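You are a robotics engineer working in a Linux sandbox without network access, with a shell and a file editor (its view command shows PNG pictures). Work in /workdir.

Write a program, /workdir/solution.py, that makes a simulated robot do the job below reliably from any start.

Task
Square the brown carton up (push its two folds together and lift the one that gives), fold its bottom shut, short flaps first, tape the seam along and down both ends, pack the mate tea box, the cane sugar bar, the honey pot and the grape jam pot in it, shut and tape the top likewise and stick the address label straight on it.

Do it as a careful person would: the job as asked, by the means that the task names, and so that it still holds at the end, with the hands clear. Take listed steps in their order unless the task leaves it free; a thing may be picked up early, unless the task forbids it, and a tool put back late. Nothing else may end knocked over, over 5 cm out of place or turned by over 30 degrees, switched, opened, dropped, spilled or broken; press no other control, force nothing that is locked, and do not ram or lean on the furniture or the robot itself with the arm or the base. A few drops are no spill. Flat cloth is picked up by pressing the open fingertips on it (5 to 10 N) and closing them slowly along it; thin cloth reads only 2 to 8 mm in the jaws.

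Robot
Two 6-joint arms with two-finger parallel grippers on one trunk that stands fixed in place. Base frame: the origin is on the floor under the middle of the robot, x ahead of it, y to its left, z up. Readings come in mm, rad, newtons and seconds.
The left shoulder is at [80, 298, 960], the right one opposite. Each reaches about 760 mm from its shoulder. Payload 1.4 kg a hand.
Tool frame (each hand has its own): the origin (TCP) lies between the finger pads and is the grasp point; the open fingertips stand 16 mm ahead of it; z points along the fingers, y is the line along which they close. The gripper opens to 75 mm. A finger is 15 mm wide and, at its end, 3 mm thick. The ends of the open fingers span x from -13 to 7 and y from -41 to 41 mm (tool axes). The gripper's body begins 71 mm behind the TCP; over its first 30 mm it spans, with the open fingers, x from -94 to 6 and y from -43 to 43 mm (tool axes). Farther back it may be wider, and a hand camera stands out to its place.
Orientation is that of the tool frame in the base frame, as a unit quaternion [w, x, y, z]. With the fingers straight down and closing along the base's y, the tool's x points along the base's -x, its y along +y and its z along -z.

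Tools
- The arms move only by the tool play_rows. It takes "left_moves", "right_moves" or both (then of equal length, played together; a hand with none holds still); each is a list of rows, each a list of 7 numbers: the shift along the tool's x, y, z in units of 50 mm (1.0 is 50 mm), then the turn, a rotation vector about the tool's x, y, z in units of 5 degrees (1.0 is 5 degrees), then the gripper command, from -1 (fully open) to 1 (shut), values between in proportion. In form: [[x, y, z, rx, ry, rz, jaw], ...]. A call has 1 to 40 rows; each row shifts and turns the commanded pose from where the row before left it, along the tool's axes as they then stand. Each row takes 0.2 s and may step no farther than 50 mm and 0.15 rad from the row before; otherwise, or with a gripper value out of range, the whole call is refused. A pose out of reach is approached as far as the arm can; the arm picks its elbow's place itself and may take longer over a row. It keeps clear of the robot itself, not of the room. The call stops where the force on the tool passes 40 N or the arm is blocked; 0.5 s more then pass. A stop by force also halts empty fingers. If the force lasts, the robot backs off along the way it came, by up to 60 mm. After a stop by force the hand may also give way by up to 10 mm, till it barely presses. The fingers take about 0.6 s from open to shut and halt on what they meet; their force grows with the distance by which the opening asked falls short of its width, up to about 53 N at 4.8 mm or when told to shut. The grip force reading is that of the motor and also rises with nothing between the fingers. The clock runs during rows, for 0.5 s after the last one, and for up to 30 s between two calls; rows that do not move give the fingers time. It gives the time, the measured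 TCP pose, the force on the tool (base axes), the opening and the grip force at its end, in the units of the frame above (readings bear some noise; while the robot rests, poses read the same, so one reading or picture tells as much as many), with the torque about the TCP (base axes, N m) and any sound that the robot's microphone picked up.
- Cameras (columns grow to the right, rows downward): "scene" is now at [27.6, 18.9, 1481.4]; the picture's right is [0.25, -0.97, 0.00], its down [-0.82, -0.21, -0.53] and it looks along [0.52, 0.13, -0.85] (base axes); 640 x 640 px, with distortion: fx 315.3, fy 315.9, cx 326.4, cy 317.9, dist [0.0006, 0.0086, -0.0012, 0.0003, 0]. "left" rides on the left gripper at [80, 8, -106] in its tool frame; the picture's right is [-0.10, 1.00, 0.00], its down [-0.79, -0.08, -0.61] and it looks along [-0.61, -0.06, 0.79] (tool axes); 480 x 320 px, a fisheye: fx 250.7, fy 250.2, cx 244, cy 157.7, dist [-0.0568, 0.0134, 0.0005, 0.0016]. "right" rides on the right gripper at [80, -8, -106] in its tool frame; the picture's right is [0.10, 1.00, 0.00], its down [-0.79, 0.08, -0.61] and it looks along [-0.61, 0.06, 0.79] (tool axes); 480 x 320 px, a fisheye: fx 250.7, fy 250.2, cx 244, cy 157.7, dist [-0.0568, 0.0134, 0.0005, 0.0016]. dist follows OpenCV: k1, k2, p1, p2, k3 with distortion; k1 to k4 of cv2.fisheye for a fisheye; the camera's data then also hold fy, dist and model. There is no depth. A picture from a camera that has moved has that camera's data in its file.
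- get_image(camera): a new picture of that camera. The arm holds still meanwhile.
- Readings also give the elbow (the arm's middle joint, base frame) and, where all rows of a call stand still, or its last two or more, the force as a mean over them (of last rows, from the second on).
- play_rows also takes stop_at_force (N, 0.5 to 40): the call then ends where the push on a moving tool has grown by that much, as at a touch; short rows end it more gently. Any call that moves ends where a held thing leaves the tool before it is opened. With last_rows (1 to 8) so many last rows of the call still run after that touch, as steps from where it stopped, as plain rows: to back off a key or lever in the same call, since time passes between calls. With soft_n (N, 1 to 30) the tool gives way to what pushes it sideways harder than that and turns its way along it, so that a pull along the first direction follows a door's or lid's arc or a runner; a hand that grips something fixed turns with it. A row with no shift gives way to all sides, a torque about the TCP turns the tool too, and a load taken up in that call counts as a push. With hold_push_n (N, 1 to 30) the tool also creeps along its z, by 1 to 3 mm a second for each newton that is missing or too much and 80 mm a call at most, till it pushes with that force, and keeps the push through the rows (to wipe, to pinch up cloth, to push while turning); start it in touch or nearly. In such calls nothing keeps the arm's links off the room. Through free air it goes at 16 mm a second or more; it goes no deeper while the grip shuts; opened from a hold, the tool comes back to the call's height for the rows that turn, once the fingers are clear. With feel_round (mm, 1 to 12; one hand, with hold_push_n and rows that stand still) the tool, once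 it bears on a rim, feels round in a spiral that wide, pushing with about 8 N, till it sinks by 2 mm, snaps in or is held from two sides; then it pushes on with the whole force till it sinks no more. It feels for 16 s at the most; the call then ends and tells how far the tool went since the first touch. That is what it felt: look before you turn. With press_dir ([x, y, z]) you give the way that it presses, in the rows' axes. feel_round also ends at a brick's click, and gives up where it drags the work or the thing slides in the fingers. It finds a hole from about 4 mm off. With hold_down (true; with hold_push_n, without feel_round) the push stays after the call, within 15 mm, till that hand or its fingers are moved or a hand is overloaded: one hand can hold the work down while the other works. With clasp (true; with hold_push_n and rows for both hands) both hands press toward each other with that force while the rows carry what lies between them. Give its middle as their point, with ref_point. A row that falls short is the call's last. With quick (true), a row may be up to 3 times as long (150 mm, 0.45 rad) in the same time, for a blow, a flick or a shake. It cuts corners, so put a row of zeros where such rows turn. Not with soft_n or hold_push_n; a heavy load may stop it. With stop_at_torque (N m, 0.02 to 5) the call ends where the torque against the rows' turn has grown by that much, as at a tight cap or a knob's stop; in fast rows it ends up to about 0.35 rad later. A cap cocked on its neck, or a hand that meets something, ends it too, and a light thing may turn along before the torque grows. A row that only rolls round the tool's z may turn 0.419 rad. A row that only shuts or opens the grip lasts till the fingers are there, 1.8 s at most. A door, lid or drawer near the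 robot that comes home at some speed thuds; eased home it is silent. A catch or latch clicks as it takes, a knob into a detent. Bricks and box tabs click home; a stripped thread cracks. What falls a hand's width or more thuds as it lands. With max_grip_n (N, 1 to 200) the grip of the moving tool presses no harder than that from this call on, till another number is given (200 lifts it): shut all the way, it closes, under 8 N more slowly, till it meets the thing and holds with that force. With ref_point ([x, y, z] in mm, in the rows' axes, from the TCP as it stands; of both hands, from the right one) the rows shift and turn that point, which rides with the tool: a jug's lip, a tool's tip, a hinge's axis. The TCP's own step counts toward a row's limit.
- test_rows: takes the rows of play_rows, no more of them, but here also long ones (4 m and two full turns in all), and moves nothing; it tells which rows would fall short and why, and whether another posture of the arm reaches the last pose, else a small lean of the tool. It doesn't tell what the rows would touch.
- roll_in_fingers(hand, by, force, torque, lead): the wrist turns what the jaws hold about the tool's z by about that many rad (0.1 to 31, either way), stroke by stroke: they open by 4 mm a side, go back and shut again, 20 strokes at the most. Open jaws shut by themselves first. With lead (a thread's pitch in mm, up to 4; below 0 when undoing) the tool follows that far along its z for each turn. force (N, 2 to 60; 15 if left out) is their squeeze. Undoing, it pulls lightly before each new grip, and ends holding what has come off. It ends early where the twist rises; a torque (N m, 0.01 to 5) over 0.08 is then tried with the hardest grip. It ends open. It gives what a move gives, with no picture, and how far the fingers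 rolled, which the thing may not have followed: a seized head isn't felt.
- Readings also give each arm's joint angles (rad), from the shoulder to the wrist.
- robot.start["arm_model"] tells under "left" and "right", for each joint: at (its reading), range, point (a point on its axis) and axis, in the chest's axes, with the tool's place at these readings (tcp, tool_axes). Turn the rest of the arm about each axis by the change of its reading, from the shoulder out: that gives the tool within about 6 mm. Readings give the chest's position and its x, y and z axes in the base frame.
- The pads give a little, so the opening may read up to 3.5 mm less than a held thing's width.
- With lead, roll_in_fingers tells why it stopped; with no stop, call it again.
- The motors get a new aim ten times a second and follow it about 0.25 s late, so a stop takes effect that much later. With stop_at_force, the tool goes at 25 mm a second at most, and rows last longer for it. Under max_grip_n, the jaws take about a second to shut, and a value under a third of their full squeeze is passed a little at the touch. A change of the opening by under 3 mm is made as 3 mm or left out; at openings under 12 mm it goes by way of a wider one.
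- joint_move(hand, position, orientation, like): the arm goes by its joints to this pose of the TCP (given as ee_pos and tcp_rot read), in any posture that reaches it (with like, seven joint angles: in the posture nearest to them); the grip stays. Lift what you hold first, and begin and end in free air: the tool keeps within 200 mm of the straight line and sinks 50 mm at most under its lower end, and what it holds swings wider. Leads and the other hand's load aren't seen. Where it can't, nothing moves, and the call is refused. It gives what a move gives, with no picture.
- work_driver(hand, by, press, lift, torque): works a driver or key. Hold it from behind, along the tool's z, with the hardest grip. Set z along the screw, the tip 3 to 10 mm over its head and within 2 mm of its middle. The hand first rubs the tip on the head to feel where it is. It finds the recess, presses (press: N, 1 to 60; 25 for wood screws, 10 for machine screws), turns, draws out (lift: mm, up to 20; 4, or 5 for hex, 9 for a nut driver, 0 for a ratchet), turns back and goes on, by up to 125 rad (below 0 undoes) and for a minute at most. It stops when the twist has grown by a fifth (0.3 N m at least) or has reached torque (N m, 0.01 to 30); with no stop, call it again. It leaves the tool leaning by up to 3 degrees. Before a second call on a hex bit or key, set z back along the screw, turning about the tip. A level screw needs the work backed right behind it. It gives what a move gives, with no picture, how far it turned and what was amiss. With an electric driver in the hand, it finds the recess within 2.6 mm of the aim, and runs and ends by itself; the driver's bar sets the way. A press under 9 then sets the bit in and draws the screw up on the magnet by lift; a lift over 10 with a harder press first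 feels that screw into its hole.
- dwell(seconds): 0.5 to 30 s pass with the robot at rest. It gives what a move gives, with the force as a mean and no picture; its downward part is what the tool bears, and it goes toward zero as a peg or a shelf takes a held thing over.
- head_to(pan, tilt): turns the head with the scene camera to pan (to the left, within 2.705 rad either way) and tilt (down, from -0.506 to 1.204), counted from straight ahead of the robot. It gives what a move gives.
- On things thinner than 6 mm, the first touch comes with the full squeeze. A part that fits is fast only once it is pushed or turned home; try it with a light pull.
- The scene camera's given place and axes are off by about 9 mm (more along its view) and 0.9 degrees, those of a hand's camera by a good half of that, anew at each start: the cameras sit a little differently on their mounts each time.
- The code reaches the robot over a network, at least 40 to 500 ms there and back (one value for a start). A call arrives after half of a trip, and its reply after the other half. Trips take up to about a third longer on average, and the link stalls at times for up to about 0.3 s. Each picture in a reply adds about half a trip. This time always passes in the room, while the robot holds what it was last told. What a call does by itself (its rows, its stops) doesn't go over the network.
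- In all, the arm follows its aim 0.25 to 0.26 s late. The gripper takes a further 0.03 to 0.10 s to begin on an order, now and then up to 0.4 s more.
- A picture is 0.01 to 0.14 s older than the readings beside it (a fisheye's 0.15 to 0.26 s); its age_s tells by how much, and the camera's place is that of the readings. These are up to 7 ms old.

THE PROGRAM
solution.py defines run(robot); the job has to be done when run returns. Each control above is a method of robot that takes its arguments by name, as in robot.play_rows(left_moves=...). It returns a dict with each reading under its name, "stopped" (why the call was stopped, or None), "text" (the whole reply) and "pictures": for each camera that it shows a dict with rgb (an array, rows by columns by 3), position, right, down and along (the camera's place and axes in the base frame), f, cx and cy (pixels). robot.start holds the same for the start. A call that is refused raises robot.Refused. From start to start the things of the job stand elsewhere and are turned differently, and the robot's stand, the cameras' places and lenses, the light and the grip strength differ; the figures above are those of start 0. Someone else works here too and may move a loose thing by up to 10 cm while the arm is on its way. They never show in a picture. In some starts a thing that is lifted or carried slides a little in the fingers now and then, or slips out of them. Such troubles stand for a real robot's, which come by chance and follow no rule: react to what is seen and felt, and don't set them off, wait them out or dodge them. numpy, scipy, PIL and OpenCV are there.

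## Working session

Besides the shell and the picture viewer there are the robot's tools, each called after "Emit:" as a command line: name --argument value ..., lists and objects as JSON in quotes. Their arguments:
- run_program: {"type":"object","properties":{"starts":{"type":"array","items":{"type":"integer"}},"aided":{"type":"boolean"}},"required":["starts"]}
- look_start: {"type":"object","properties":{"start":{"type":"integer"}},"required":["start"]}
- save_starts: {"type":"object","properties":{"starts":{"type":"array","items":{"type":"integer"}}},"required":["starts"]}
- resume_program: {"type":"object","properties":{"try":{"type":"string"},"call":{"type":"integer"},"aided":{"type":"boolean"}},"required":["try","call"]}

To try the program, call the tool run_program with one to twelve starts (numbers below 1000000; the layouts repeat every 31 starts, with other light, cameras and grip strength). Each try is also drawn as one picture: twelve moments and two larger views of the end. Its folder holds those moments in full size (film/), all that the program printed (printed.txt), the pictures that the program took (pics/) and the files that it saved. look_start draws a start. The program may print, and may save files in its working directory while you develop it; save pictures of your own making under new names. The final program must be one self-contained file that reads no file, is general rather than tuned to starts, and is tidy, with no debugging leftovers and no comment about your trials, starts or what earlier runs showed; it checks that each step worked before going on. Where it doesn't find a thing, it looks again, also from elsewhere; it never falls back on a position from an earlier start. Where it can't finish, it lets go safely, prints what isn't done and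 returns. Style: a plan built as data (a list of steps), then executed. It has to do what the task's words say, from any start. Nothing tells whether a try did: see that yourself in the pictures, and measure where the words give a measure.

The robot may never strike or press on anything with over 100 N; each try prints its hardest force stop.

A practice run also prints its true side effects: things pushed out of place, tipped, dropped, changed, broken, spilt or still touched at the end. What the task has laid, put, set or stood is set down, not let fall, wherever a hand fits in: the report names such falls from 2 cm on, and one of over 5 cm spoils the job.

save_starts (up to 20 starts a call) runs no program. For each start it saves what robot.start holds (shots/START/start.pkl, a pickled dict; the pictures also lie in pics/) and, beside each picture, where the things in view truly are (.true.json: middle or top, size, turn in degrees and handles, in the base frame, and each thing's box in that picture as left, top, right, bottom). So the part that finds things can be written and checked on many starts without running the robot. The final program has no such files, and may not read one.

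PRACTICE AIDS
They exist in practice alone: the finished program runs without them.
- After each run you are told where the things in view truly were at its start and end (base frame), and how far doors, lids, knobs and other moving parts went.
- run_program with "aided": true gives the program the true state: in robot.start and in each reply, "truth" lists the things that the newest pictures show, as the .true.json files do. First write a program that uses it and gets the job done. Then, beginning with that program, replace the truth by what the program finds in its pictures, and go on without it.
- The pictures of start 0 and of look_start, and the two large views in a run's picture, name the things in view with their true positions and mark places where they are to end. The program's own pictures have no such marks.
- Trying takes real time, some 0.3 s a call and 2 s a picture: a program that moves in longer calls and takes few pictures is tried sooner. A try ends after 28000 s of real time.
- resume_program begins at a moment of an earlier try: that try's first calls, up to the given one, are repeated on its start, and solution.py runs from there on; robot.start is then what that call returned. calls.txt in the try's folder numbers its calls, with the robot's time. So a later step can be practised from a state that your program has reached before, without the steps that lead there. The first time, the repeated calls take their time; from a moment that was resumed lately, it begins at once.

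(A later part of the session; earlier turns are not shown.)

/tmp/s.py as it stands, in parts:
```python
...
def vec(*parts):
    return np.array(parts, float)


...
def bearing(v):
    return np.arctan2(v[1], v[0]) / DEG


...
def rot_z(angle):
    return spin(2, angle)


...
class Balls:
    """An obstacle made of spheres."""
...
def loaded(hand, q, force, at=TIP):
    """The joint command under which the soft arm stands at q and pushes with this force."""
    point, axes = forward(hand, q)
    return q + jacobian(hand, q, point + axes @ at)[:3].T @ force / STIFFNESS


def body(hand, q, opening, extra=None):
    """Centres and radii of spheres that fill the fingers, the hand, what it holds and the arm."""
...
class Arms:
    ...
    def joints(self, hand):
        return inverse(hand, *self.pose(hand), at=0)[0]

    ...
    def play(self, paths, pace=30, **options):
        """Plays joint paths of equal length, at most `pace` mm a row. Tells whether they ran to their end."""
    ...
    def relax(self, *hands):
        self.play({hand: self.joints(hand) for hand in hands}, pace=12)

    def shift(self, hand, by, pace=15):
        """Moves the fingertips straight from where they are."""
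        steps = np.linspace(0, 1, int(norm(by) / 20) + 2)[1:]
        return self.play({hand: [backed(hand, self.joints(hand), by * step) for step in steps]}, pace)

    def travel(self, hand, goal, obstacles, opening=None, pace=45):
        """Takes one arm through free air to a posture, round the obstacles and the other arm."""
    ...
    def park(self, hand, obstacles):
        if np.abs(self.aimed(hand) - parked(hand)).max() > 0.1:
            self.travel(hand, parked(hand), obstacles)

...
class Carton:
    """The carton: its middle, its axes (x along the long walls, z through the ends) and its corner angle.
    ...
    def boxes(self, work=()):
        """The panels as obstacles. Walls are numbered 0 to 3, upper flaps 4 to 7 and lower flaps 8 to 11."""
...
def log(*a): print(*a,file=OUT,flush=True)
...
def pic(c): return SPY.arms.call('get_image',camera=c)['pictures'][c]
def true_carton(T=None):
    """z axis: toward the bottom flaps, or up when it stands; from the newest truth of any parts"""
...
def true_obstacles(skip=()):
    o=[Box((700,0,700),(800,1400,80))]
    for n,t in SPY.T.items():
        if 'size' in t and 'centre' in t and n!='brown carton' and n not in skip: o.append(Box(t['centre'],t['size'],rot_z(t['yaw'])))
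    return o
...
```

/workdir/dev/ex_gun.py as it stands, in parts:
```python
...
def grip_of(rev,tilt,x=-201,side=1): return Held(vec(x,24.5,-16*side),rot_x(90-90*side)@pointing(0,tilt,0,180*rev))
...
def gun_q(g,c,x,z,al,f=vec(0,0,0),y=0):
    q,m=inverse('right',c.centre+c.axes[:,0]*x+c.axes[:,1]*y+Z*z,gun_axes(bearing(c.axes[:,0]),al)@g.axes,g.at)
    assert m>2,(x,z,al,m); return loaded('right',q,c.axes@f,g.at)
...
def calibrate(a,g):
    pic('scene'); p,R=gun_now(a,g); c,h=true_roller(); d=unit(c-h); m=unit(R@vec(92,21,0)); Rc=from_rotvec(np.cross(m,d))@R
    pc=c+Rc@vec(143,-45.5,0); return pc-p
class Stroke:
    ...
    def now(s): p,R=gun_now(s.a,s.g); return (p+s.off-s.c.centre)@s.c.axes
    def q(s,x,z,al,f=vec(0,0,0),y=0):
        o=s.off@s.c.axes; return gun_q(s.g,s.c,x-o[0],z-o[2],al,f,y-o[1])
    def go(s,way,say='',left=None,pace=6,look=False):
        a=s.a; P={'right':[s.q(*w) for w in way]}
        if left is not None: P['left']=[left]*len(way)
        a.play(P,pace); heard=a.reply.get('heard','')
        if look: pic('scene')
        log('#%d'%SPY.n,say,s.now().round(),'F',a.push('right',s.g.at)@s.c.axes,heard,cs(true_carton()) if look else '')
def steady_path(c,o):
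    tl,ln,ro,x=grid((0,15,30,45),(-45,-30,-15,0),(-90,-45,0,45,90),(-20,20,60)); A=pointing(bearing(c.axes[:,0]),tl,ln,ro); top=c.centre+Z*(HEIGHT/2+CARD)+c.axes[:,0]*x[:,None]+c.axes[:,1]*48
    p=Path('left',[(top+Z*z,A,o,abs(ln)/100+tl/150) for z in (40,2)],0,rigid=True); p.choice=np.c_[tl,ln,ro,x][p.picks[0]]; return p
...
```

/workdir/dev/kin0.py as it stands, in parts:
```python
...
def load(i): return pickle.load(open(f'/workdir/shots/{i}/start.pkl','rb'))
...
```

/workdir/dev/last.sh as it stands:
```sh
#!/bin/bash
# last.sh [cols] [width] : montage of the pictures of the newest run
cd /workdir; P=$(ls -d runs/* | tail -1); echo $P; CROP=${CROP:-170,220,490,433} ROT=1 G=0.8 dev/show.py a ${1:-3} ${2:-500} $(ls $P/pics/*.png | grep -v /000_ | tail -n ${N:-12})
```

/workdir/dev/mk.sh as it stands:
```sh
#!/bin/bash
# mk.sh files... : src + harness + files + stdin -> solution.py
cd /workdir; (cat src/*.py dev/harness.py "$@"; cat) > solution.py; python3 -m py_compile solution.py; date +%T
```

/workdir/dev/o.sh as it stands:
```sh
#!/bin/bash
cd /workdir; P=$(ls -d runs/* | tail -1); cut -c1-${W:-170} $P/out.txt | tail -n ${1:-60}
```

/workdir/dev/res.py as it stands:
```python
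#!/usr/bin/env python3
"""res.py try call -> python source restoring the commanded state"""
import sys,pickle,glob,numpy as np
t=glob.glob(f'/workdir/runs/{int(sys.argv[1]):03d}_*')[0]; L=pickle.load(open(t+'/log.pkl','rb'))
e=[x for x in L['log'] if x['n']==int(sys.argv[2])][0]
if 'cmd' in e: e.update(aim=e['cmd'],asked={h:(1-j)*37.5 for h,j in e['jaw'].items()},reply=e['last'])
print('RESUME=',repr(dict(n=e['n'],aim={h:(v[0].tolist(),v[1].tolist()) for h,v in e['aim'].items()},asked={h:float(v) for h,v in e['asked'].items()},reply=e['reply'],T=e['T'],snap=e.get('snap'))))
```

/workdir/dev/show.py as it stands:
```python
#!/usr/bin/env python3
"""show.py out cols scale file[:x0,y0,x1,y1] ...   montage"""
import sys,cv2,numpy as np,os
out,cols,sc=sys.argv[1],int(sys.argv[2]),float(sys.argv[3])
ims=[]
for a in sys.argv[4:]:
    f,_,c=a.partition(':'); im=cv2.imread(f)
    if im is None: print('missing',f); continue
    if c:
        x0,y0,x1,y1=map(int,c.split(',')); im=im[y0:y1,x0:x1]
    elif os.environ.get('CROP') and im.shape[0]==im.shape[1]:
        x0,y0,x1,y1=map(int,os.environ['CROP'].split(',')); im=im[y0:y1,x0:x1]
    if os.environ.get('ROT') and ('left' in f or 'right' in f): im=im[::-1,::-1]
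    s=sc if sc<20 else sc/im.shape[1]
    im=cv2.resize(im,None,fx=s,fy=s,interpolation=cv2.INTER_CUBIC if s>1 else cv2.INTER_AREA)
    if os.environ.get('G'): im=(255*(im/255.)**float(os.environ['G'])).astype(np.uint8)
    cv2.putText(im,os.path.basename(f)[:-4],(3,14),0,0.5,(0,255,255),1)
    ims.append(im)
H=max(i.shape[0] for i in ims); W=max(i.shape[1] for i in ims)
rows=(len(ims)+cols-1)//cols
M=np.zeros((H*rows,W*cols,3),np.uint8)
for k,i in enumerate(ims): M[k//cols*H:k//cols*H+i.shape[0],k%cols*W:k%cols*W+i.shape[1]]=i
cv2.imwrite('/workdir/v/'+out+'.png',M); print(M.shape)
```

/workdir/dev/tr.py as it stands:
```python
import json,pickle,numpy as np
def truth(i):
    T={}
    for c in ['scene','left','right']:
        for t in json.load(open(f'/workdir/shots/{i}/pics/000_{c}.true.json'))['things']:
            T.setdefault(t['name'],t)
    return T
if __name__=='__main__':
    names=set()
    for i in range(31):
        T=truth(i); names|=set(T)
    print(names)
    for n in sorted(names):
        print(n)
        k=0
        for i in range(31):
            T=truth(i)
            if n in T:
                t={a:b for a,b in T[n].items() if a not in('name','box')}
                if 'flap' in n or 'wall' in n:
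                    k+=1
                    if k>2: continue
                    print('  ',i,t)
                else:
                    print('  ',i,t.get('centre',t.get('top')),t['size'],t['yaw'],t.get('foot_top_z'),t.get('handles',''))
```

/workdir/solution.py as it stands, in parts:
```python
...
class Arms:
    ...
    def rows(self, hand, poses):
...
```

```bash
cd /workdir; for r in 011 019 025 049 050 051; do echo "== $r"; cut -c1-190 runs/${r}_*/out.txt 2>/dev/null | tail -n 32; done
```

```text
== 011
== 019
== 025
[ 5.1  2.9 -8.1] [ 3.6 -7.4 -5.7]
#17 peak 116 rw:113 (426, 7, 743, -78, 1) r[438 -61 859] F[ 0.4  1.5 -1.6]
#19   back 104 rw:104 (427, 7, 743, -78, 1) r[444 -81 864] F[-1.   0.4  1. ]
#21   back 92 rw:92 (426, 7, 743, -78, 1) r[ 448 -105  867] F[-0.6  0.3  0.8]
#23   back 80 rw:82 (426, 7, 742, -78, 0) r[ 451 -131  863] F[-0.1  0.5  0.6]
#25   back 68 rw:73 (426, 6, 742, -78, 0) r[ 456 -155  856] F[-0.   0.4  0. ]
#27   dwell rw:73 (426, 6, 742, -78, 0) r[ 456 -155  856] F[-0.   0.4  0. ]
#29 peak 128 rw:122 (430, 6, 744, -77, 1) r[438 -45 849] F[ 0.4  3.  -2.8]
#31   back 116 rw:117 (427, 6, 744, -79, 1) r[438 -56 855] F[-1.3  0.2  1.7]
#33   back 104 rw:105 (426, 5, 743, -79, 1) r[443 -81 863] F[-0.8  0.2  1.2]
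#35   back 92 rw:93 (426, 5, 743, -79, 0) r[ 446 -105  865] F[-0.8 -0.   1.3]
#37   back 80 rw:84 (426, 5, 742, -79, 0) r[ 451 -129  862] F[-0.6 -0.   1.3]
#39   back 68 rw:74 (426, 5, 742, -79, 0) r[ 455 -153  856] F[-0.1  0.2  0.4]
#41   dwell rw:74 (426, 4, 742, -79, 0) r[ 455 -153  856] F[-0.1  0.3  0.3]
#43 peak 140 ft:1 rw:135 (436, -5, 748, -77, 4) r[442 -39 835] F[ 0.5  5.7 -5.2]
#45   back 128 ft:1 rw:133 (436, -3, 748, -77, 3) r[439 -37 845] F[-1.6  1.2  0.9]
#47   back 116 ft:1 rw:119 (433, 3, 742, -77, 0) r[440 -53 857] F[-1.2 -0.2  1.3]
#49   back 104 ft:1 rw:107 (433, 3, 742, -77, 0) r[444 -78 866] F[-0.7 -0.1  0.8]
#51   back 92 ft:1 rw:95 (433, 3, 742, -77, 0) r[ 448 -103  867] F[-0.9 -0.3  1.4]
#53   back 80 ft:1 rw:86 (433, 3, 742, -77, 0) r[ 450 -129  863] F[-0.2 -0.1  0.8]
#55   back 68 ft:1 rw:86 (433, 3, 742, -77, 0) r[ 456 -152  858] F[ 0.4  0.3 -0.5]
#57   dwell ft:1 rw:86 (433, 3, 742, -77, 0) r[ 456 -153  858] F[ 0.5  0.5 -0.5]
== 049
hold 0.0 4
C[452 -20 866] yaw -53 up [ 0  0 57] corner 89 U[89 89 75 81] L[0 0 0 1] [ -0.8  -0.1 -14.5]
#216 before rol [174.   3.  10.] al 89 F [ 0.3 -0.4 -0.1] w 22 t-m [-2. -1. 15.] C[452 -20 866] yaw -53 up [ 0  0 57] corner 89 U[89 89 76 81] L[0 0 0 1] []
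#218 touch rol [128.   1.  10.] al 88 F [ 0.1  0.1 -0.2] w 22 t-m [-5. -1. 15.] C[452 -20 866] yaw -53 up [ 0  0 57] corner 89 U[89 89 76 81] L[0 0 0 1] []
#220 press rol [116.  -0.   8.] al 90 F [-3.2 -0.6  0.1] w 22 t-m [-1. -1. 15.] C[452 -20 866] yaw -53 up [ 0  0 57] corner 89 U[89 90 85 86] L[0 0 0 1] []
#222 up rol [110.  -1.  45.] al 88 F [-2.8 -0.9  0.4] w 22 t-m [-1. -1. 15.] C[452 -20 866] yaw -53 up [ 0  0 57] corner 89 U[89 90 85 86] L[0 0 0 1] []
#225 over rol [119. -29.  29.] al 73 F [-2.1 -1.2 -1.5] w 22 t-m [-5. -2. 13.] C[451 -20 866] yaw -54 up [ 0  0 57] corner 90 U[90 90 86 87] L[0 0 0 1] []
#227 top rol [119. -49.  10.] al 64 F [-7.1 -0.6 -0.6] w 22 t-m [-4.  1. 17.] C[441 -21 867] yaw -59 up [ 0  0 57] corner 91 U[90 90 86 87] L[0 0 0 1] []
== 050
[ 6.8  3.9 13.2]
#218 touch [126.   2.  10.] F [-0.1 -0.3  0.1]  
#219 press [123.   0.   9.] F [-2.8 -0.4 -0.1]  
#221 up [123.  -3.  37.] F [-2.9 -0.8  0.8]  C[452 -20 866] yaw -53 up [ 0  0 57] corner 89 U[90 90 87 88] L[0 0 0 1]
#222 above [119.   1.  71.] F [ 0.4 -1.4  1. ]  
#224 down [101.   3.  62.] F [ 0.4 -0.6  0.5]  
#226 press [103.  -0.  59.] F [-0.3 -1.5 -5. ] rip C[452 -20 866] yaw -53 up [ 0  0 57] corner 89 U[90 90 90 90] L[0 0 0 1]
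#227 top [80.  1. 58.] F [-1.7 -1.7 -7.2] rip 
#228 top [52.  2. 59.] F [-1.3 -1.4 -7.5] rip 
#229 top [27.  1. 59.] F [-1.3 -1.2 -7.6] rip 
C[452 -20 866] yaw -53 up [ 0  0 57] corner 89 U[90 90 90 90] L[0 0 0 1]
#235 top [-8.  1. 60.] F [-0.9 -1.  -7.4] rip, rip 
#236 top [-43.   2.  60.] F [-0.8 -0.5 -7.7] rip, rip 
#237 top [-78.   3.  60.] F [-1.1 -0.8 -7.5] rip, rip 
#239 top [-115.    6.   60.] F [-0.3 -0.4 -7.9] rip C[442  -6 879] yaw -53 up [-4  6 57] corner 89 U[90 90 90 90] L[0 0 0 1]
== 051
[ 6.8  3.9 13.2]
#218 touch [125.   1.  -8.] F [-0.2  0.7 -0.5]  
#219 press 0.5 [126.   1.  -8.] F [-0.5 -0.  -0.2]  
#220 up [125.  -1.  -0.] F [-0.2 -1.   1. ]  
#221 press 1.0 [124.  -0.   0.] F [-0.7 -0.6  0.4]  
#222 up [124.  -1.  11.] F [-0.7 -0.6  0.1]  
#223 press 1.5 [123.  -1.  13.] F [-1.3 -0.4  0. ]  
#224 up [123.  -1.  22.] F [-1.2 -0.9  0.7]  
#225 press 2.0 [123.  -1.  23.] F [-1.8 -0.6  0.4]  
#226 up [122.  -3.  33.] F [-1.8 -0.7  0.9]  
#227 press 3.0 [121.  -3.  34.] F [-2.9 -0.5  0.6]  
#228 up [121.  -3.  44.] F [-2.9 -1.3  1.2]  
#229 above [116.   2.  71.] F [ 0.4 -1.6  1. ]  
#231 down [102.   5.  62.] F [ 0.1 -1.6  1. ]  
#233 press [104.  -0.  59.] F [-0.4 -1.6 -4.9] rip C[452 -20 866] yaw -53 up [ 0  0 57] corner 89 U[90 90 90 90] L[0 0 0 1]
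#234 top [81.  1. 59.] F [-1.2 -1.2 -5.4] rip 
#235 top [55.  2. 60.] F [-1.  -1.3 -5.2] rip 
#236 top [29.  2. 60.] F [-1.  -1.3 -5.4] rip 
#240 top [-5.  0. 60.] F [-0.4 -0.6 -4.4] rip, rip 
#241 top [-40.   1.  61.] F [-0.6 -0.7 -4.2] rip, rip 
#242 top [-75.   3.  62.] F [-1.1 -1.3 -4.1] rip, rip 
26.185546454088765 [ 30. -15.  45. -20.]
```

```bash
cd /workdir; python3 dev/res.py 49 216 > dev/_r.py; dev/mk.sh dev/_r.py dev/ex_gun.py <<'EOF'
def main(a):
    o=true_obstacles(['red tape gun']); c=true_carton(); g=a.load['right']=grip_of(1,10,-192); L=114; top=54.5
    c=Carton(c.centre,rot_z(bearing(c.axes[:,0])),[90]*4); ql=a.joints('left'); v=c.axes[:,0]
    S=Stroke(a,g,c,calibrate(a,g)); log(S.off@c.axes)
    hold=lambda f:loaded('left',ql,-Z*16+v*f)
    S.go([(L+25,top-55,88),(L+8,top-55,88)],'touch'); x=S.now()[0]
    for k,f in enumerate((2,3,4,5,6)):
        S.go([(x,top-55,88,-X*f)]*3,'press %.1f'%f,hold(f)); x=S.now()[0]
        if a.reply.get('heard'): break
    pic('left'); pic('scene')
    for z in (-40,-25,-10):
        S.go([(x,top+z,88,-X*f+Z)],'up',hold(f)); x=S.now()[0]
    pic('scene')
    S.go([(x,top+3,88,-X*2),(x-6,top+14,82)],'above',hold(1)); pic('left')
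    S.go([(L-6,top+14,78),(L-10,top+6,75)],'down',hold(1)); z=S.now()[2]
    S.go([(L-10,z,75,-Z*6)],'press',hold(1),look=True); z=S.now()[2]
    for x in (80,55,30): S.go([(x,z,75,-Z*6-X*1)],'top',hold(1)); z=S.now()[2]
    a.relax('left'); a.shift('left',Z*60-v*40); a.park('left',o+c.boxes())
    for x,al in ((0,65),(-35,55)): S.go([(x,z,al,-Z*5-X*1)],'top'); z=S.now()[2]
    pic('scene')
EOF
dev/fake.py 5
```

```text
07:37:18
[ 6.8  3.9 13.2]
```

Emit:
resume_program --try "049_start5" --call 216 --aided true

```text
start 5: the program ran to its end; ended at 665 s after 27 calls; force stops 0; side effects: farm gun is still touched; picture: runs/052_start5/film.png
truly, at the start (base frame, mm): brown carton middle [423.0, -1.0, 742.0], turned -76.0 degrees; mate tea box middle [645.0, 262.0, 761.0], turned -159.0 degrees; brown carton inside top [380.0, -11.0, 818.0], turned -76.0 degrees; cane sugar bar middle [397.0, 318.0, 758.0], turned 39.0 degrees; honey pot middle [362.0, -393.0, 763.0], turned 47.0 degrees; grape jam pot middle [581.0, -316.0, 763.0], turned 133.0 degrees; address label middle [689.0, 104.0, 815.0], turned -81.0 degrees; red tape gun middle [504.0, -516.0, 769.0], turned 2.0 degrees; brown carton right bottom flap middle [385.0, -201.0, 744.0], turned to -0.0 degrees (shut 90.0, open 0.0); brown carton back bottom flap middle [373.0, -167.0, 751.0], turned to 0.0 degrees (shut 90.0, open 0.0); brown carton right wall middle [468.0, -180.0, 744.0], turned to 2.0 degrees (shut 90.0, open 0.0)
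truly, at the end (base frame, mm): brown carton middle [390.0, -65.0, 866.0], turned -53.0 degrees; mate tea box middle [645.0, 262.0, 761.0], turned -159.0 degrees; brown carton inside top [452.0, -19.0, 911.0], turned -53.0 degrees; cane sugar bar middle [397.0, 318.0, 758.0], turned 39.0 degrees; honey pot middle [362.0, -393.0, 763.0], turned 47.0 degrees; grape jam pot middle [581.0, -316.0, 763.0], turned 133.0 degrees; address label middle [689.0, 104.0, 815.0], turned -81.0 degrees; red tape gun middle [386.0, 56.0, 1072.0], turned -49.0 degrees; brown carton left bottom flap middle [408.0, 39.0, 913.0], turned to 90.0 degrees (shut 90.0, open 0.0); brown carton front bottom flap middle [421.0, -42.0, 917.0], turned to 90.3 degrees (shut 90.0, open 0.0); brown carton left wall middle [385.0, 70.0, 866.0], turned to 89.3 degrees (shut 90.0, open 0.0); brown carton back bottom flap middle [484.0, 3.0, 917.0], turned to 89.9 degrees (shut 90.0, open 0.0); brown carton right bottom flap middle [497.0, -78.0, 913.0], turned to 90.0 degrees (shut 90.0, open 0.0); brown carton back wall middle [514.0, 26.0, 866.0], turned to 90.7 degrees (shut 90.0, open 0.0); brown carton left top flap middle [385.0, 70.0, 782.0], turned to -0.0 degrees (shut 90.0, open 0.0); brown carton front top flap middle [391.0, -64.0, 778.0], turned to 0.8 degrees (shut 90.0, open 0.0)
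truly, parts that move: brown carton right bottom flap turns from 90 (shut) to 0 (open) degrees: -0 at the start, -0 to 90 on the way, 90 at the end; brown carton back bottom flap turns from 90 (shut) to 0 (open) degrees: 0 at the start, 0 to 90 on the way, 89.9 at the end; brown carton right wall turns from 90 (shut) to 0 (open) degrees: 2 at the start, 2 to 89.3 on the way, 89.3 at the end; brown carton left bottom flap turns from 90 (shut) to 0 (open) degrees: 89.2 at the start, 89.2 to 90 on the way, 90 at the end; brown carton left wall turns from 90 (shut) to 0 (open) degrees: 89.3 at the start, 89.3 to 89.3 on the way, 89.3 at the end; brown carton front bottom flap turns from 90 (shut) to 0 (open) degrees: 81.1 at the start, 81.1 to 90.3 on the way, 90.3 at the end; brown carton back wall turns from 90 (shut) to 0 (open) degrees: 90.7 at the start, 90.6 to 90.7 on the way, 90.7 at the end; brown carton left top flap turns from 90 (shut) to 0 (open) degrees: -0 at the start, -0 to -0 on the way, -0 at the end
```

```bash
cd /workdir; dev/o.sh; CROP=200,200,500,420 dev/last.sh 3 520
```

```text
[ 6.8  3.9 13.2]
#218 touch [126.   1.   0.] F [-0.1  0.6 -0.5]  
#219 press 2.0 [124.  -0.  -2.] F [-1.8 -0.3  0. ]  
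#220 press 3.0 [123.  -1.  -2.] F [-2.9  0.1 -0.4]  
#221 press 4.0 [122.  -1.  -2.] F [-3.8  0.1 -0.5]  
#222 press 5.0 [120.  -1.  -2.] F [-4.9  0.2 -0.5]  
#223 press 6.0 [119.  -0.  -2.] F [-5.9  0.1 -0.5]  
#226 up [119.  -2.  10.] F [-6.  -0.7  1.4] rip 
#227 up [119.  -1.  26.] F [-5.9 -0.5  1.2] rip 
#228 up [119.  -1.  41.] F [-5.9 -0.5  1.1] rip 
#230 above [112.   4.  70.] F [ 0.3 -0.9  0.4]  
#232 down [105.   4.  64.] F [ 0.1 -0.6  0.2]  
#234 press [105.  -2.  59.] F [-0.3 -1.3 -5.1] rip C[452 -20 866] yaw -53 up [ 0  0 57] corner 89 U[90 90 90 90] L[0 0 0 1]
#235 top [80.  0. 59.] F [-1.  -0.9 -5.6] rip 
#236 top [55.  1. 59.] F [-1.1 -1.1 -5.4] rip 
#237 top [30.  1. 60.] F [-1.  -1.6 -5. ] rip 
#241 top [-5. -0. 60.] F [-0.3 -0.1 -4.9] rip, rip 
#242 top [-40.   1.  60.] F [-0.6 -0.5 -4.5] rip 
runs/052_start5
(1143, 1560, 3)
```

View /workdir/runs/052_start5/film.png

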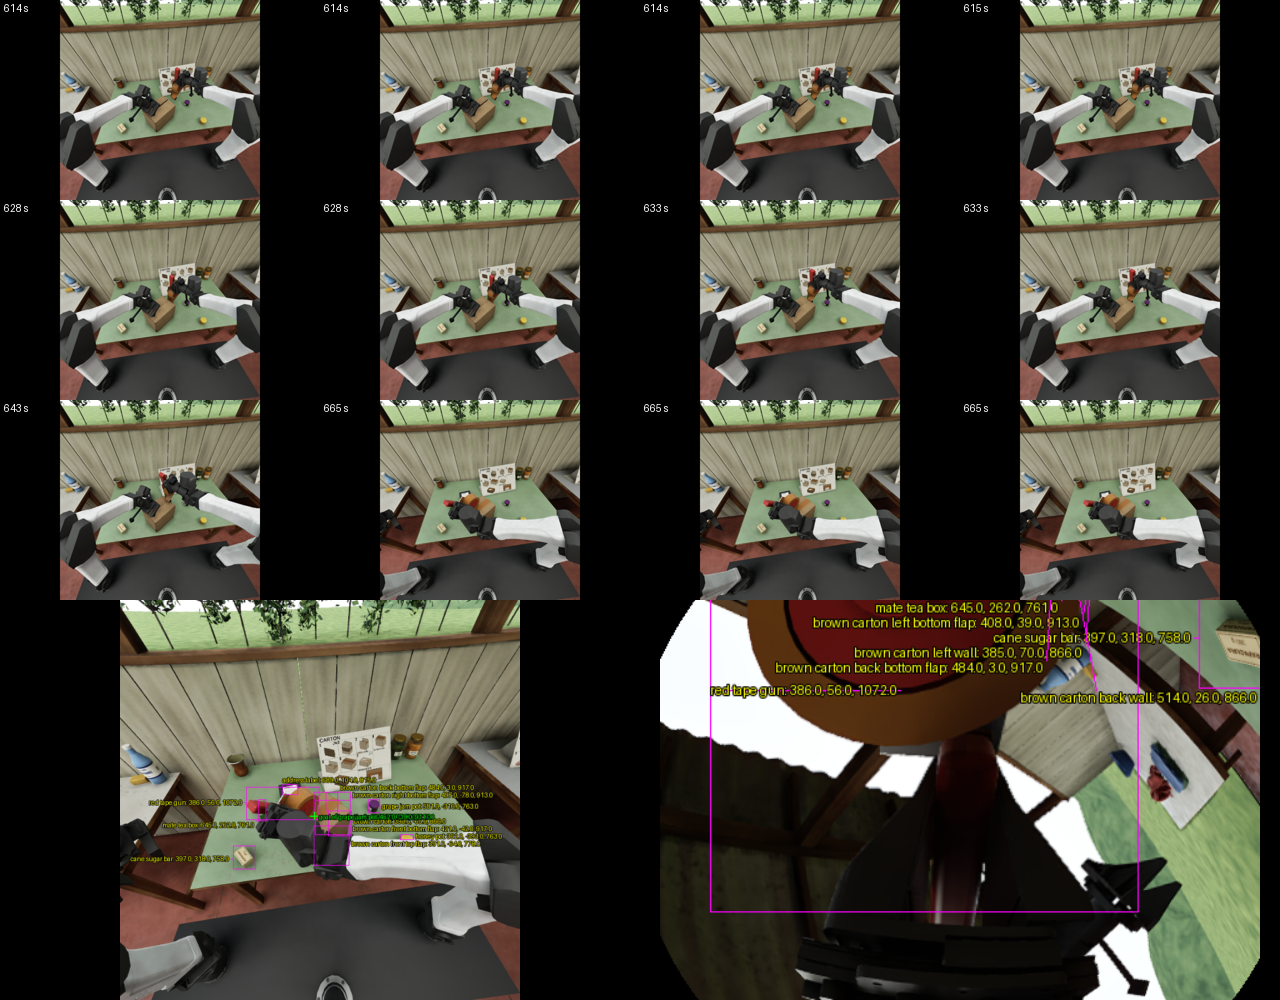

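```bash
cd /workdir; python3 dev/res.py 52 243 > dev/_r.py; dev/mk.sh dev/_r.py dev/ex_gun.py <<'EOF'
def main(a):
    o=true_obstacles(['red tape gun']); g=a.load['right']=grip_of(1,10,-192); L=114; top=54.5
    c=Carton(vec(452,-20,866),rot_z(-53),[90]*4); v=c.axes[:,0]
    S=Stroke(a,g,c,c.axes@vec(6.8,3.9,13.2)); z=S.now()[2]
    S.go([(-72,z,40,-Z*5-X*1)],'top'); z=S.now()[2]
    o+=c.boxes(work=[4,5,6,7]); p=steady_path(c,o+[Balls(*body('right',gun_q(g,c,x,z,al),22,g.balls)) for x,z,al in ((-70,66,40),(-126,0,25),(-126,0,50))]); log(p.strain,p.choice)
    a.travel('left',p.q[0],o,0); a.play({'left':p.q[1]},8); ql=a.joints('left'); hold=lambda f:loaded('left',ql,-Z*14-v*f)
    a.play({'left':hold(0)},8)
    S.go([(-100,z,32,-Z*5-X*1)],'top',look=True); z=S.now()[2]
    S.go([(-108,z+3,30,-X*1),(-135,z+3,25,-X),(-138,top-25,20,-Z)],'round',look=True); pic('left')
    S.go([(-125,top-25,20)],'touch'); x=S.now()[0]
    S.go([(x,top-25,20,X*4-Z)],'press',hold(4)); x=S.now()[0]
    S.go([(x,top-45,20,X*5-Z)],'down',hold(5)); x=S.now()[0]
    S.go([(x,top-60,20,X*5-Z)],'down',hold(5),look=True); x=S.now()[0]; pic('left')
    for al in (35,45,55,62,70):
        S.go([(x,top-60,al,X*5-Z)],'tilt %d'%al,hold(5)); x=S.now()[0]
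        if 'snap' in a.reply.get('heard',''): break
    pic('scene'); pic('left')
EOF
dev/fake.py 5
```

```text
07:41:15
26.162810310674377 [ 30. -15.  45. -20.]
```

Emit:
resume_program --try "052_start5" --call 243 --aided true

```text
start 5: the program ran to its end; ended at 716 s after 22 calls; force stops 0; side effects: farm carton back bottom is still touched; farm gun is still touched; picture: runs/053_start5/film.png
truly, at the start (base frame, mm): brown carton middle [423.0, -1.0, 742.0], turned -76.0 degrees; mate tea box middle [645.0, 262.0, 761.0], turned -159.0 degrees; brown carton inside top [380.0, -11.0, 818.0], turned -76.0 degrees; cane sugar bar middle [397.0, 318.0, 758.0], turned 39.0 degrees; honey pot middle [362.0, -393.0, 763.0], turned 47.0 degrees; grape jam pot middle [581.0, -316.0, 763.0], turned 133.0 degrees; address label middle [689.0, 104.0, 815.0], turned -81.0 degrees; red tape gun middle [504.0, -516.0, 769.0], turned 2.0 degrees; brown carton right bottom flap middle [385.0, -201.0, 744.0], turned to -0.0 degrees (shut 90.0, open 0.0); brown carton back bottom flap middle [373.0, -167.0, 751.0], turned to 0.0 degrees (shut 90.0, open 0.0); brown carton right wall middle [468.0, -180.0, 744.0], turned to 2.0 degrees (shut 90.0, open 0.0)
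truly, at the end (base frame, mm): brown carton middle [377.0, -58.0, 866.0], turned -56.0 degrees; mate tea box middle [645.0, 262.0, 761.0], turned -159.0 degrees; brown carton inside top [441.0, -16.0, 911.0], turned -56.0 degrees; cane sugar bar middle [397.0, 318.0, 758.0], turned 39.0 degrees; honey pot middle [362.0, -393.0, 763.0], turned 47.0 degrees; address label middle [689.0, 104.0, 815.0], turned -81.0 degrees; brown carton back bottom flap middle [474.0, 5.0, 917.0], turned to 89.9 degrees (shut 90.0, open 0.0); red tape gun middle [511.0, -157.0, 1017.0], turned -85.0 degrees; brown carton left bottom flap middle [400.0, 45.0, 913.0], turned to 90.0 degrees (shut 90.0, open 0.0); brown carton back wall middle [506.0, 26.0, 866.0], turned to 90.7 degrees (shut 90.0, open 0.0); brown carton front bottom flap middle [409.0, -37.0, 917.0], turned to 90.3 degrees (shut 90.0, open 0.0); brown carton left wall middle [379.0, 77.0, 866.0], turned to 89.3 degrees (shut 90.0, open 0.0); brown carton right bottom flap middle [483.0, -77.0, 913.0], turned to 90.0 degrees (shut 90.0, open 0.0); brown carton back top flap middle [506.0, 26.0, 778.0], turned to -0.8 degrees (shut 90.0, open 0.0); brown carton right wall middle [504.0, -109.0, 866.0], turned to 89.3 degrees (shut 90.0, open 0.0); brown carton left top flap middle [379.0, 77.0, 781.0], turned to -0.0 degrees (shut 90.0, open 0.0)
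truly, parts that move: brown carton right bottom flap turns from 90 (shut) to 0 (open) degrees: -0 at the start, -0 to 90 on the way, 90 at the end; brown carton back bottom flap turns from 90 (shut) to 0 (open) degrees: 0 at the start, 0 to 90 on the way, 89.9 at the end; brown carton right wall turns from 90 (shut) to 0 (open) degrees: 2 at the start, 2 to 89.3 on the way, 89.3 at the end; brown carton left bottom flap turns from 90 (shut) to 0 (open) degrees: 89.2 at the start, 89.2 to 90 on the way, 90 at the end; brown carton left wall turns from 90 (shut) to 0 (open) degrees: 89.3 at the start, 89.3 to 89.3 on the way, 89.3 at the end; brown carton front bottom flap turns from 90 (shut) to 0 (open) degrees: 81.1 at the start, 81.1 to 90.3 on the way, 90.3 at the end; brown carton back wall turns from 90 (shut) to 0 (open) degrees: 90.7 at the start, 90.6 to 90.7 on the way, 90.7 at the end; brown carton left top flap turns from 90 (shut) to 0 (open) degrees: -0 at the start, -0 to -0 on the way, -0 at the end
```

```bash
cd /workdir; dev/o.sh; CROP=170,200,470,420 dev/last.sh 3 450
```

```text
#244 top [-76.   3.  61.] F [-1.2 -1.4 -4. ] rip, rip 
26.162810310674377 [ 30. -15.  45. -20.]
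#247 SHORT left  row 9 (row 9: the arm would meet the other arm; short by 6.0 mm and 0.017 rad)
#248 SHORT right row 1 (row 1: the arm would meet the other arm; short by 5.0 mm and 0.017 rad)
#249 top [-76.   3.  61.] F [ 1.1  0.5 -4.4]  C[452 -19 866] yaw -53 up [ 0  0 57] corner 89 U[90 90 90 90] L[0 0 0 1]
#250 SHORT right row 1 (row 1: the arm would meet the other arm; short by 6.0 mm and 0.017 rad)
#251 round [-76.   3.  61.] F [ 1.1  0.5 -4.4]  C[452 -19 866] yaw -53 up [ 0  0 57] corner 89 U[90 90 90 90] L[0 0 0 1]
#253 SHORT right row 1 (row 1: the arm would meet the other arm; short by 5.0 mm and 0.017 rad)
#253 touch [-76.   3.  61.] F [ 1.1  0.5 -4.4]  
#254 press [-56. -10.  62.] F [ 1.9  0.5 -3.9] rip 
#255 STOP stopped in row 6 (left hand): the arm was blocked (hand on something outside); the commanded pose is now the measured one
#255 down [-30. -18.  64.] F [ 1.3  0.5 -2.7] snap 
#257 down [  7. -19.  58.] F [ 2.3  0.6 -9.3]  C[452 -21 866] yaw -53 up [ 0  0 57] corner 89 U[90 90 90 90] L[0 0 0 1]
#259 tilt 35 [20. -7. 44.] F [  9.4   3.2 -12.9]  
#260 tilt 45 [ 4. 14. 32.] F [  7.9   1.  -10.5]  
#261 tilt 55 [60.  4. 49.] F [-0.9 -3.  -7. ]  
#262 tilt 62 [130.  11.  53.] F [-4.5 -7.4 -1.5]  
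#263 tilt 70 [187. -14.  -5.] F [-1.6 -4.4  2.5]  
runs/053_start5
(990, 1350, 3)
```

View /workdir/v/a.png

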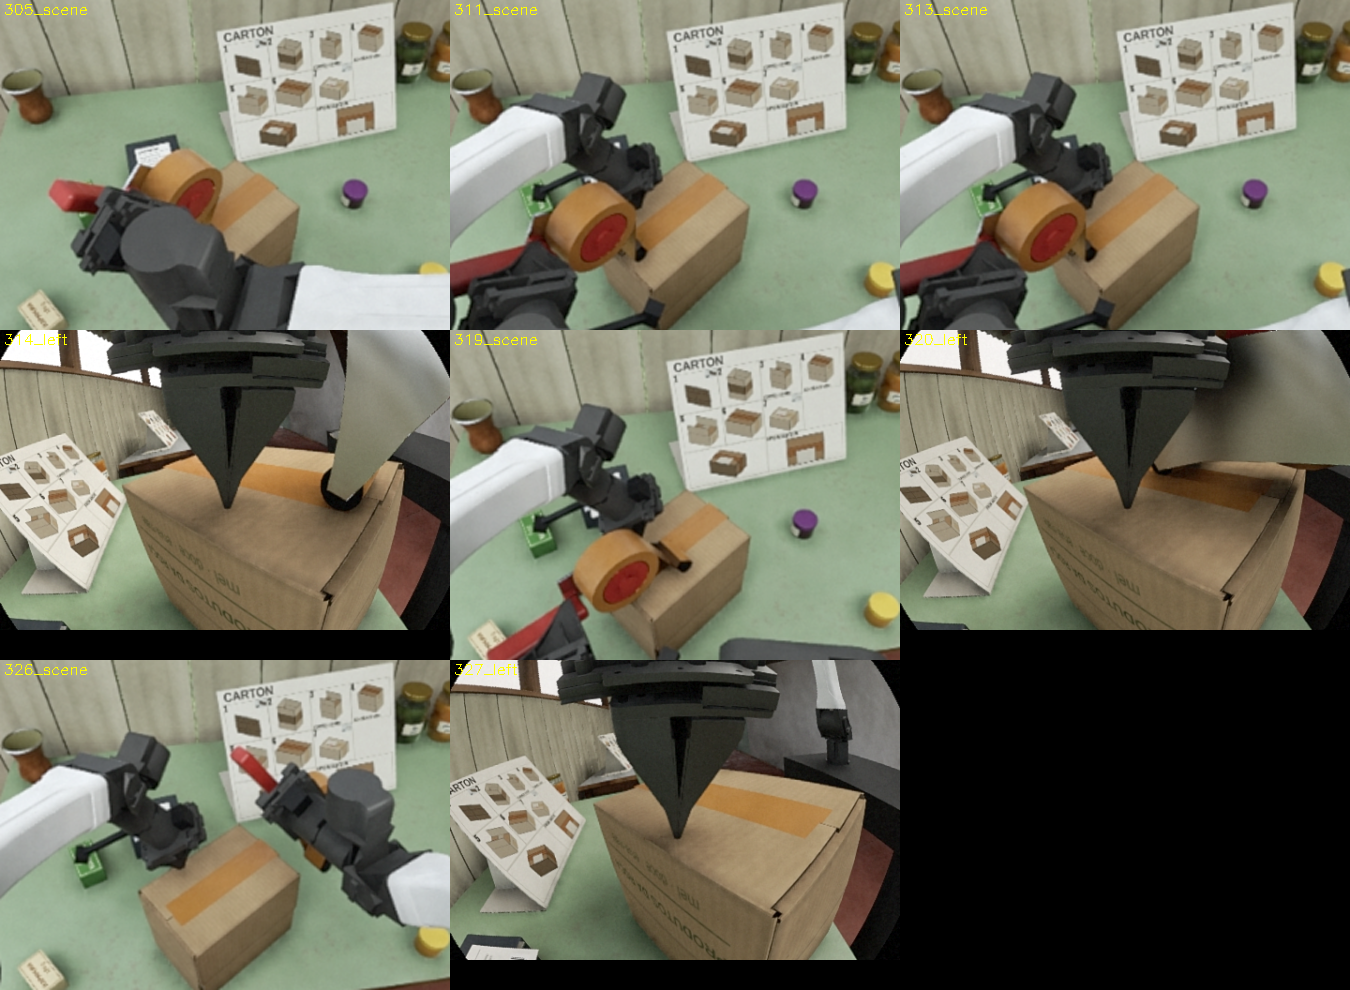

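```bash
cd /workdir
grep -n "def tool" -A4 dev/kin.py dev/bot.py | head; for r in 019 047; do echo "== $r"; sed -n '/^def main/,$p' runs/${r}_*/solution.py | head -40; cut -c1-150 runs/${r}_*/printed.txt runs/${r}_*/out.txt 2>/dev/null| tail -n 24; done; sed -n '/^def main/,$p' runs/046_*/solution.py; cat dev/lay.py
```

```text
dev/bot.py:84:def tool(head,tilt=0,side=0):
dev/bot.py-85-    """fingers down, tilted toward heading by tilt; then tips swung to the left of the heading by side"""
dev/bot.py-86-    return Rz(head*D)@Rx(side*D)@Ry(-tilt*D)@DOWN
dev/bot.py-87-def tcp(tip,R): return np.array(tip)-R@A(-3,0,16)
dev/bot.py-88-def state(b,say=''):
== 019
def main(b):
    yaw=-76; u=hd(yaw); v=hd(yaw+90); c=A(423,-1,740); Ap=c-112*u; C=c+262*u
    RL=tool(yaw+90,10,-20); RR=tool(yaw+90,10,5)
    b.jgo('left',tcp(Ap-15*u+Z*40,RL),RL,jaw=1)
    b.jgo('right',tcp(C+15*u+Z*40,RR),RR,jaw=1)
    b.pic('scene')
    both(b,(tcp(Ap-15*u-Z*3,RL),RL),(tcp(C+15*u-Z*1,RR),RR))
    b.by('right',-u*55,step=6); state(b)
    a,C=tipof(b,'left'),tipof(b,'right'); L0=np.linalg.norm(a-C); print(L0)
    def at(t,f,L=L0,lean=5,shift=0):
        d=-u*np.cos(t*D)+Z*np.sin(t*D); C1=C-u*shift; e=C1+L*d
        RL=tool(yaw+90,10+t/3,-min(20+t,45)); RR=tool(yaw+90,10,lean)
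        both(b,loaded('left',tcp(e,RL),RL,-d*f+Z*1),loaded('right',tcp(C1,RR),RR,-u*f*np.cos(t*D)-Z*1.5),step=6); state(b,(round(t),f))
    for t,f in ((0,7),(4,7),(15,7),(25,7),(25,9),(25,11),(25,13),(25,16)):
        at(t,f)
        if np.linalg.norm(tipof(b,'left')-tipof(b,'right'))<L0-25: break
    for th,f in ((60,5),(75,4),(90,4),(100,4)):
        x,z=150+220*np.cos(th*D),220*np.sin(th*D)
        at(np.arctan2(z,x)/D,f,np.hypot(x,z)+L0-372,th-55,th-50)
    b.pic('scene')
    b.by('left',Z*30-u*110,step=10); state(b)
    R=tool(yaw+90,30,20); b.go('right',b.pose('right')[0]+u*70+Z*80,R); b.by('right',Z*100)
    b.pic('scene'); state(b)
      (25, 9) rw:2 (420, 0, 844, -75, 23)
#11  l tip [398.  94. 888.] push [  3.3 -11.1  -3.3] w 0.0
#11  r tip [ 481. -233.  740.] push [-2.2  9.2 -1.5] w 0.0
      (25, 11) rw:10 (418, 1, 837, -75, 26)
#12  l tip [392.  78. 896.] push [ 2.9 -7.6 -2.9] w 0.0
#12  r tip [ 478. -218.  742.] push [-2.4  8.  -1.8] w 0.0
      (25, 13) rw:45 (409, 3, 819, -73, 43)
#13  l tip [417.  11. 948.] push [ 3.4 -4.3 -5.6] w 0.0
#13  r tip [ 478. -219.  740.] push [-0.6  2.4 -1.6] w 0.0
      (36, 5) rw:69 (423, -29, 844, -74, 67)
#14  l tip [427. -19. 961.] push [ 1.4 -2.5 -3.3] w 0.0
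#14  r tip [ 479. -219.  743.] push [-0.6  4.5 -2.6] w 0.0
      (46, 4) rw:75 (430, -45, 850, -75, 76)
#15  l tip [438. -60. 969.] push [ 1.6 -2.3 -3.8] w 0.0
#15  r tip [ 480. -212.  745.] push [-0.6  6.2 -4.5] w 0.0
      (56, 4) rw:88 (434, -62, 853, -74, 88)
#16  l tip [445. -87. 968.] push [ 1.4 -1.8 -4.4] w 0.0
#16  r tip [ 480. -206.  746.] push [-0.5  7.8 -5.3] w 0.0
      (63, 4) rw:97 (437, -73, 853, 107, 98)
#18  l tip [410.  25. 968.] push [-0.9  0.9  0.8] w 0.0
       rw:35 (392, 63, 742, -72, 0)
#19  r tip [ 498. -260.  824.] push [ 0.2 -0.2  0.1] w 0.0
#20  r tip [ 497. -259.  923.] push [-0.5 -0.6  0.7] w 0.0
       rw:35 (392, 63, 742, -72, 0)
== 047
def main(a):
    o=true_obstacles(); c=true_carton(); k=2; A,B='right','left'; side=-c.wall(k)[1]; q=a.joints(B); c.upper[:3]=[90,90,50]
    an=[(0,30),(0,8),(3,0),(12,0),(25,0),(40,0),(55,0),(70,0),(85,0),(92,0)]; F=[0,0,4,7,6,4,4,4,4,6]
    p=tip_path(a,A,c,3,an,o,0,s=62); p.q=np.array([loaded(A,x,-c.flap(3,max(0,g-15*(g<80)))[2]*f) for x,(g,_),f in zip(p.q,an,F)])
    a.travel(A,p.q[0],o+c.boxes(),0); a.play({A:p.q[1]},10)
    hold=lambda i:loaded(B,q,-Z*8+side*F[i]*np.cos(an[i][0]*DEG)*.8)
    for I in ([2,3],[4],[5]): a.play({A:p.q[I],B:[hold(i) for i in I]},8); cc=see(an[I[-1]][0],*HANDS)
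    if cc.upper[3]<20 and a.reply['time_s']>400: return
    I=[6,7,8,9]; a.play({A:p.q[I],B:[hold(i) for i in I]},10); c=see('L2',*HANDS)
    hinge,d,n=c.flap(k,50); pt,ax=forward(B,q); Q=[]
    for g in (10,22):
        R=from_rotvec(np.cross(d,-n)*g*DEG); Q.append(loaded(B,nearest(B,hinge+R@(pt+ax@TIP-hinge),R@ax),-Z*3))
    a.play({B:Q},8); see('70',*HANDS)
    a.relax(B); a.grip(B,24); a.shift(B,-a.pose(B)[1][:,2]*75); see('released',*HANDS)
    a.relax(A); a.shift(A,Z*90)
    a.park('left',o+c.boxes()); a.park('right',o+c.boxes()); see()
right 3 strain 0.0 [45.  0.  0.  0.]
#177 12 C[453 -16 868] yaw -53 up [ 0  1 57] corner 88 U[88 85 49 12] L[ 0  0  3 -1] l[427  74 953] F[-2.8 -3.7 -8.7] r[405 -47 992] F[3.6 2.8 0. ]
#179 25 C[456 -15 868] yaw -53 up [ 0  1 57] corner 88 U[88 86 49 20] L[ 0  0  4 -1] l[428  76 953] F[-2.6 -3.2 -8.5] r[415 -40 989] F[ 3.7  3.2 -2.2]
#181 40 C[456 -15 867] yaw -53 up [ 0  1 57] corner 89 U[88 86 49 31] L[ 0  0  6 -1] l[428  76 953] F[-1.6 -2.  -8.2] r[426 -34 981] F[ 3.2  2.9 -4.1]
#183 L2 C[453 -18 866] yaw -54 up [ 0  0 57] corner 90 U[89 89 49 81] L[0 0 6 1] l[428  76 954] F[-0.3  0.3 -7.6] r[446 -20 929] F[-2.  -0.7 -5.6]
#185 70 C[451 -23 866] yaw -55 up [ 0  0 57] corner 89 U[90 90 70 87] L[0 0 6 3] l[419  65 939] F[-1.4  1.3 -2.3] r[442 -23 922] F[-1.8 -0.6 -4.7]
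#189 released C[444 -24 866] yaw -53 up [ 0  0 57] corner 89 U[90 90 38 90] L[0 0 6 3] l[356  98 956] F[-4.1  1.6  0.7] r[438 -26 919] F[-1.  -0.  -4.
#194  C[453 -18 867] yaw -53 up [ 0  0 57] corner 89 U[87 88 38 53] L[0 0 6 1]
def main(a):
    o=true_obstacles(); c=true_carton(); k=2; A,B='right','left'; side=-c.wall(k)[1]; an=(0,15,30,42,50,60,70)
    pa=Path(A,bridge_st(c,k,o,[0],off=25),10); sweep=[with_flap(c,3,x).boxes()[7] for x in (0,20,40,60,80)]
    st,ch=turn_st(c,k,o+[pa.balls(0)],an[:4]); st+=turn_st(c,k,o+sweep,an[4:5])[0]+turn_st(with_flap(c,3,90),k,o,an[5:])[0]
    pb=Path(B,st,20,rigid=True,roomy=14); log(pa.strain,pb.strain,ch[pb.picks[0]],[round(float(clearance(B,q,20,x[2]))) for q,x in zip(pb.q,st)])
    a.park(A,o+c.boxes())
    a.travel(B,backed(B,pb.q[0],Z*50),o+c.boxes(),40); a.play({B:pb.q[0]},15); a.grip(B,0)
    a.travel(A,backed(A,pa.q[0],Z*70-side*22),o+c.boxes(),10); a.play({A:[backed(A,pa.q[0],Z*30-side*22),backed(A,pa.q[0],-side*22),loaded(A,pa.q[0],-Z*2)]},10); see('bridge',*HANDS)
    turn_flap(a,pb,[0,1,2,3]); see('42',*HANDS)
    a.shift(A,Z*110); turn_flap(a,pb,[4]); c=see('out',B); c.upper[:3]=[90,90,50]
    p=tip_path(a,A,c,3,[(0,30),(0,8),(12,0),(25,0),(40,0),(55,0),(70,0),(85,0),(92,0)],o,3)
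    a.travel(A,p.q[0],o+c.boxes(),0); a.play({A:p.q[1]},10)
    a.play({A:p.q[2:5],B:[loaded(B,pb.q[4],-Z*8+side*4)]*3},10); cc=see('40',*HANDS)
    if cc.upper[3]<20 and a.reply['time_s']>400: return
    a.play({A:p.q[5:],B:[loaded(B,pb.q[4],-Z*8+side*f) for f in (2,1,0,0)]},10); see('L2',*HANDS)
    turn_flap(a,pb,[5,6],4); see('70',*HANDS)
    a.relax(B); a.grip(B,24); a.shift(B,-a.pose(B)[1][:,2]*75); see('released',*HANDS)
    a.relax(A); a.shift(A,Z*90)
    a.park('left',o+c.boxes()); a.park('right',o+c.boxes()); see()
import sys; sys.path.insert(0,'/workdir/dev')
from kin import *
from tr import truth
S=0.2
def topdown(pic,z=740,s=S,x=(150,1050),y=(-750,750)):
    X,Y=np.meshgrid(np.arange(x[1],x[0],-1/s),np.arange(y[1],y[0],-1/s),indexing='ij')
    uv=project(pic,np.column_stack([X.ravel(),Y.ravel(),np.full(X.size,z)])).astype(np.float32).reshape(*X.shape,2)
    return cv2.remap(pic['rgb'],uv[...,0],uv[...,1],cv2.INTER_LINEAR)
def px(p): return (int((750-p[1])*S),int((1050-p[0])*S))
if __name__=='__main__':
  ims=[]
  for i in range(31):
    s=pickle.load(open(f'shots/{i}/start.pkl','rb')); im=topdown(s['pictures']['scene']).copy(); T=truth(i)
    for n,t in T.items():
        if 'size' in t and 'centre' in t and n!='brown carton':
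            c=np.array(t['centre']); R=Rz(t['yaw']*D)
            cv2.polylines(im,[np.array([px(c+R@A(a*t['size'][0]/2,b*t['size'][1]/2,0)) for a,b in((1,1),(1,-1),(-1,-1),(-1,1))])],True,(255,255,0))
    t=T['brown carton inside']; R=Rz(t['yaw']*D); c=np.array(t['top'])+R@A(0,44.5,0)
    cv2.polylines(im,[np.array([px(c+R@A(a,b,0)) for a,b in((260,125),(260,-125),(-110,-125),(-110,125))])],True,(0,255,255))
    for x in (300,500,700): cv2.line(im,px((x,15)),px((x,-15)),(255,0,0))
    cv2.putText(im,str(i),(5,20),0,0.7,(255,255,255),2); ims.append(im)
  while len(ims)%5: ims.append(ims[0]*0)
  cv2.imwrite('v/a.png',np.vstack([np.hstack(ims[k:k+5]) for k in range(0,len(ims),5)])[...,::-1])
```

```bash
cd /workdir; python3 dev/lay.py; cat dev/tr.py | head -30; cat dev/lib.py
```

```text
import json,pickle,numpy as np
def truth(i):
    T={}
    for c in ['scene','left','right']:
        for t in json.load(open(f'/workdir/shots/{i}/pics/000_{c}.true.json'))['things']:
            T.setdefault(t['name'],t)
    return T
if __name__=='__main__':
    names=set()
    for i in range(31):
        T=truth(i); names|=set(T)
    print(names)
    for n in sorted(names):
        print(n)
        k=0
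        for i in range(31):
            T=truth(i)
            if n in T:
                t={a:b for a,b in T[n].items() if a not in('name','box')}
                if 'flap' in n or 'wall' in n:
                    k+=1
                    if k>2: continue
                    print('  ',i,t)
                else:
                    print('  ',i,t.get('centre',t.get('top')),t['size'],t['yaw'],t.get('foot_top_z'),t.get('handles',''))
import glob,pickle,numpy as np
np.set_printoptions(precision=1,suppress=True,linewidth=170)
exec(''.join(open(f).read() for f in sorted(glob.glob('/workdir/src/*.py'))))
def LOG(n): return pickle.load(open(glob.glob('/workdir/runs/%03d_*'%n)[0]+'/log.pkl','rb'))
def Q(r,h): return np.delete(r[h+'_joint angles'],2)
```

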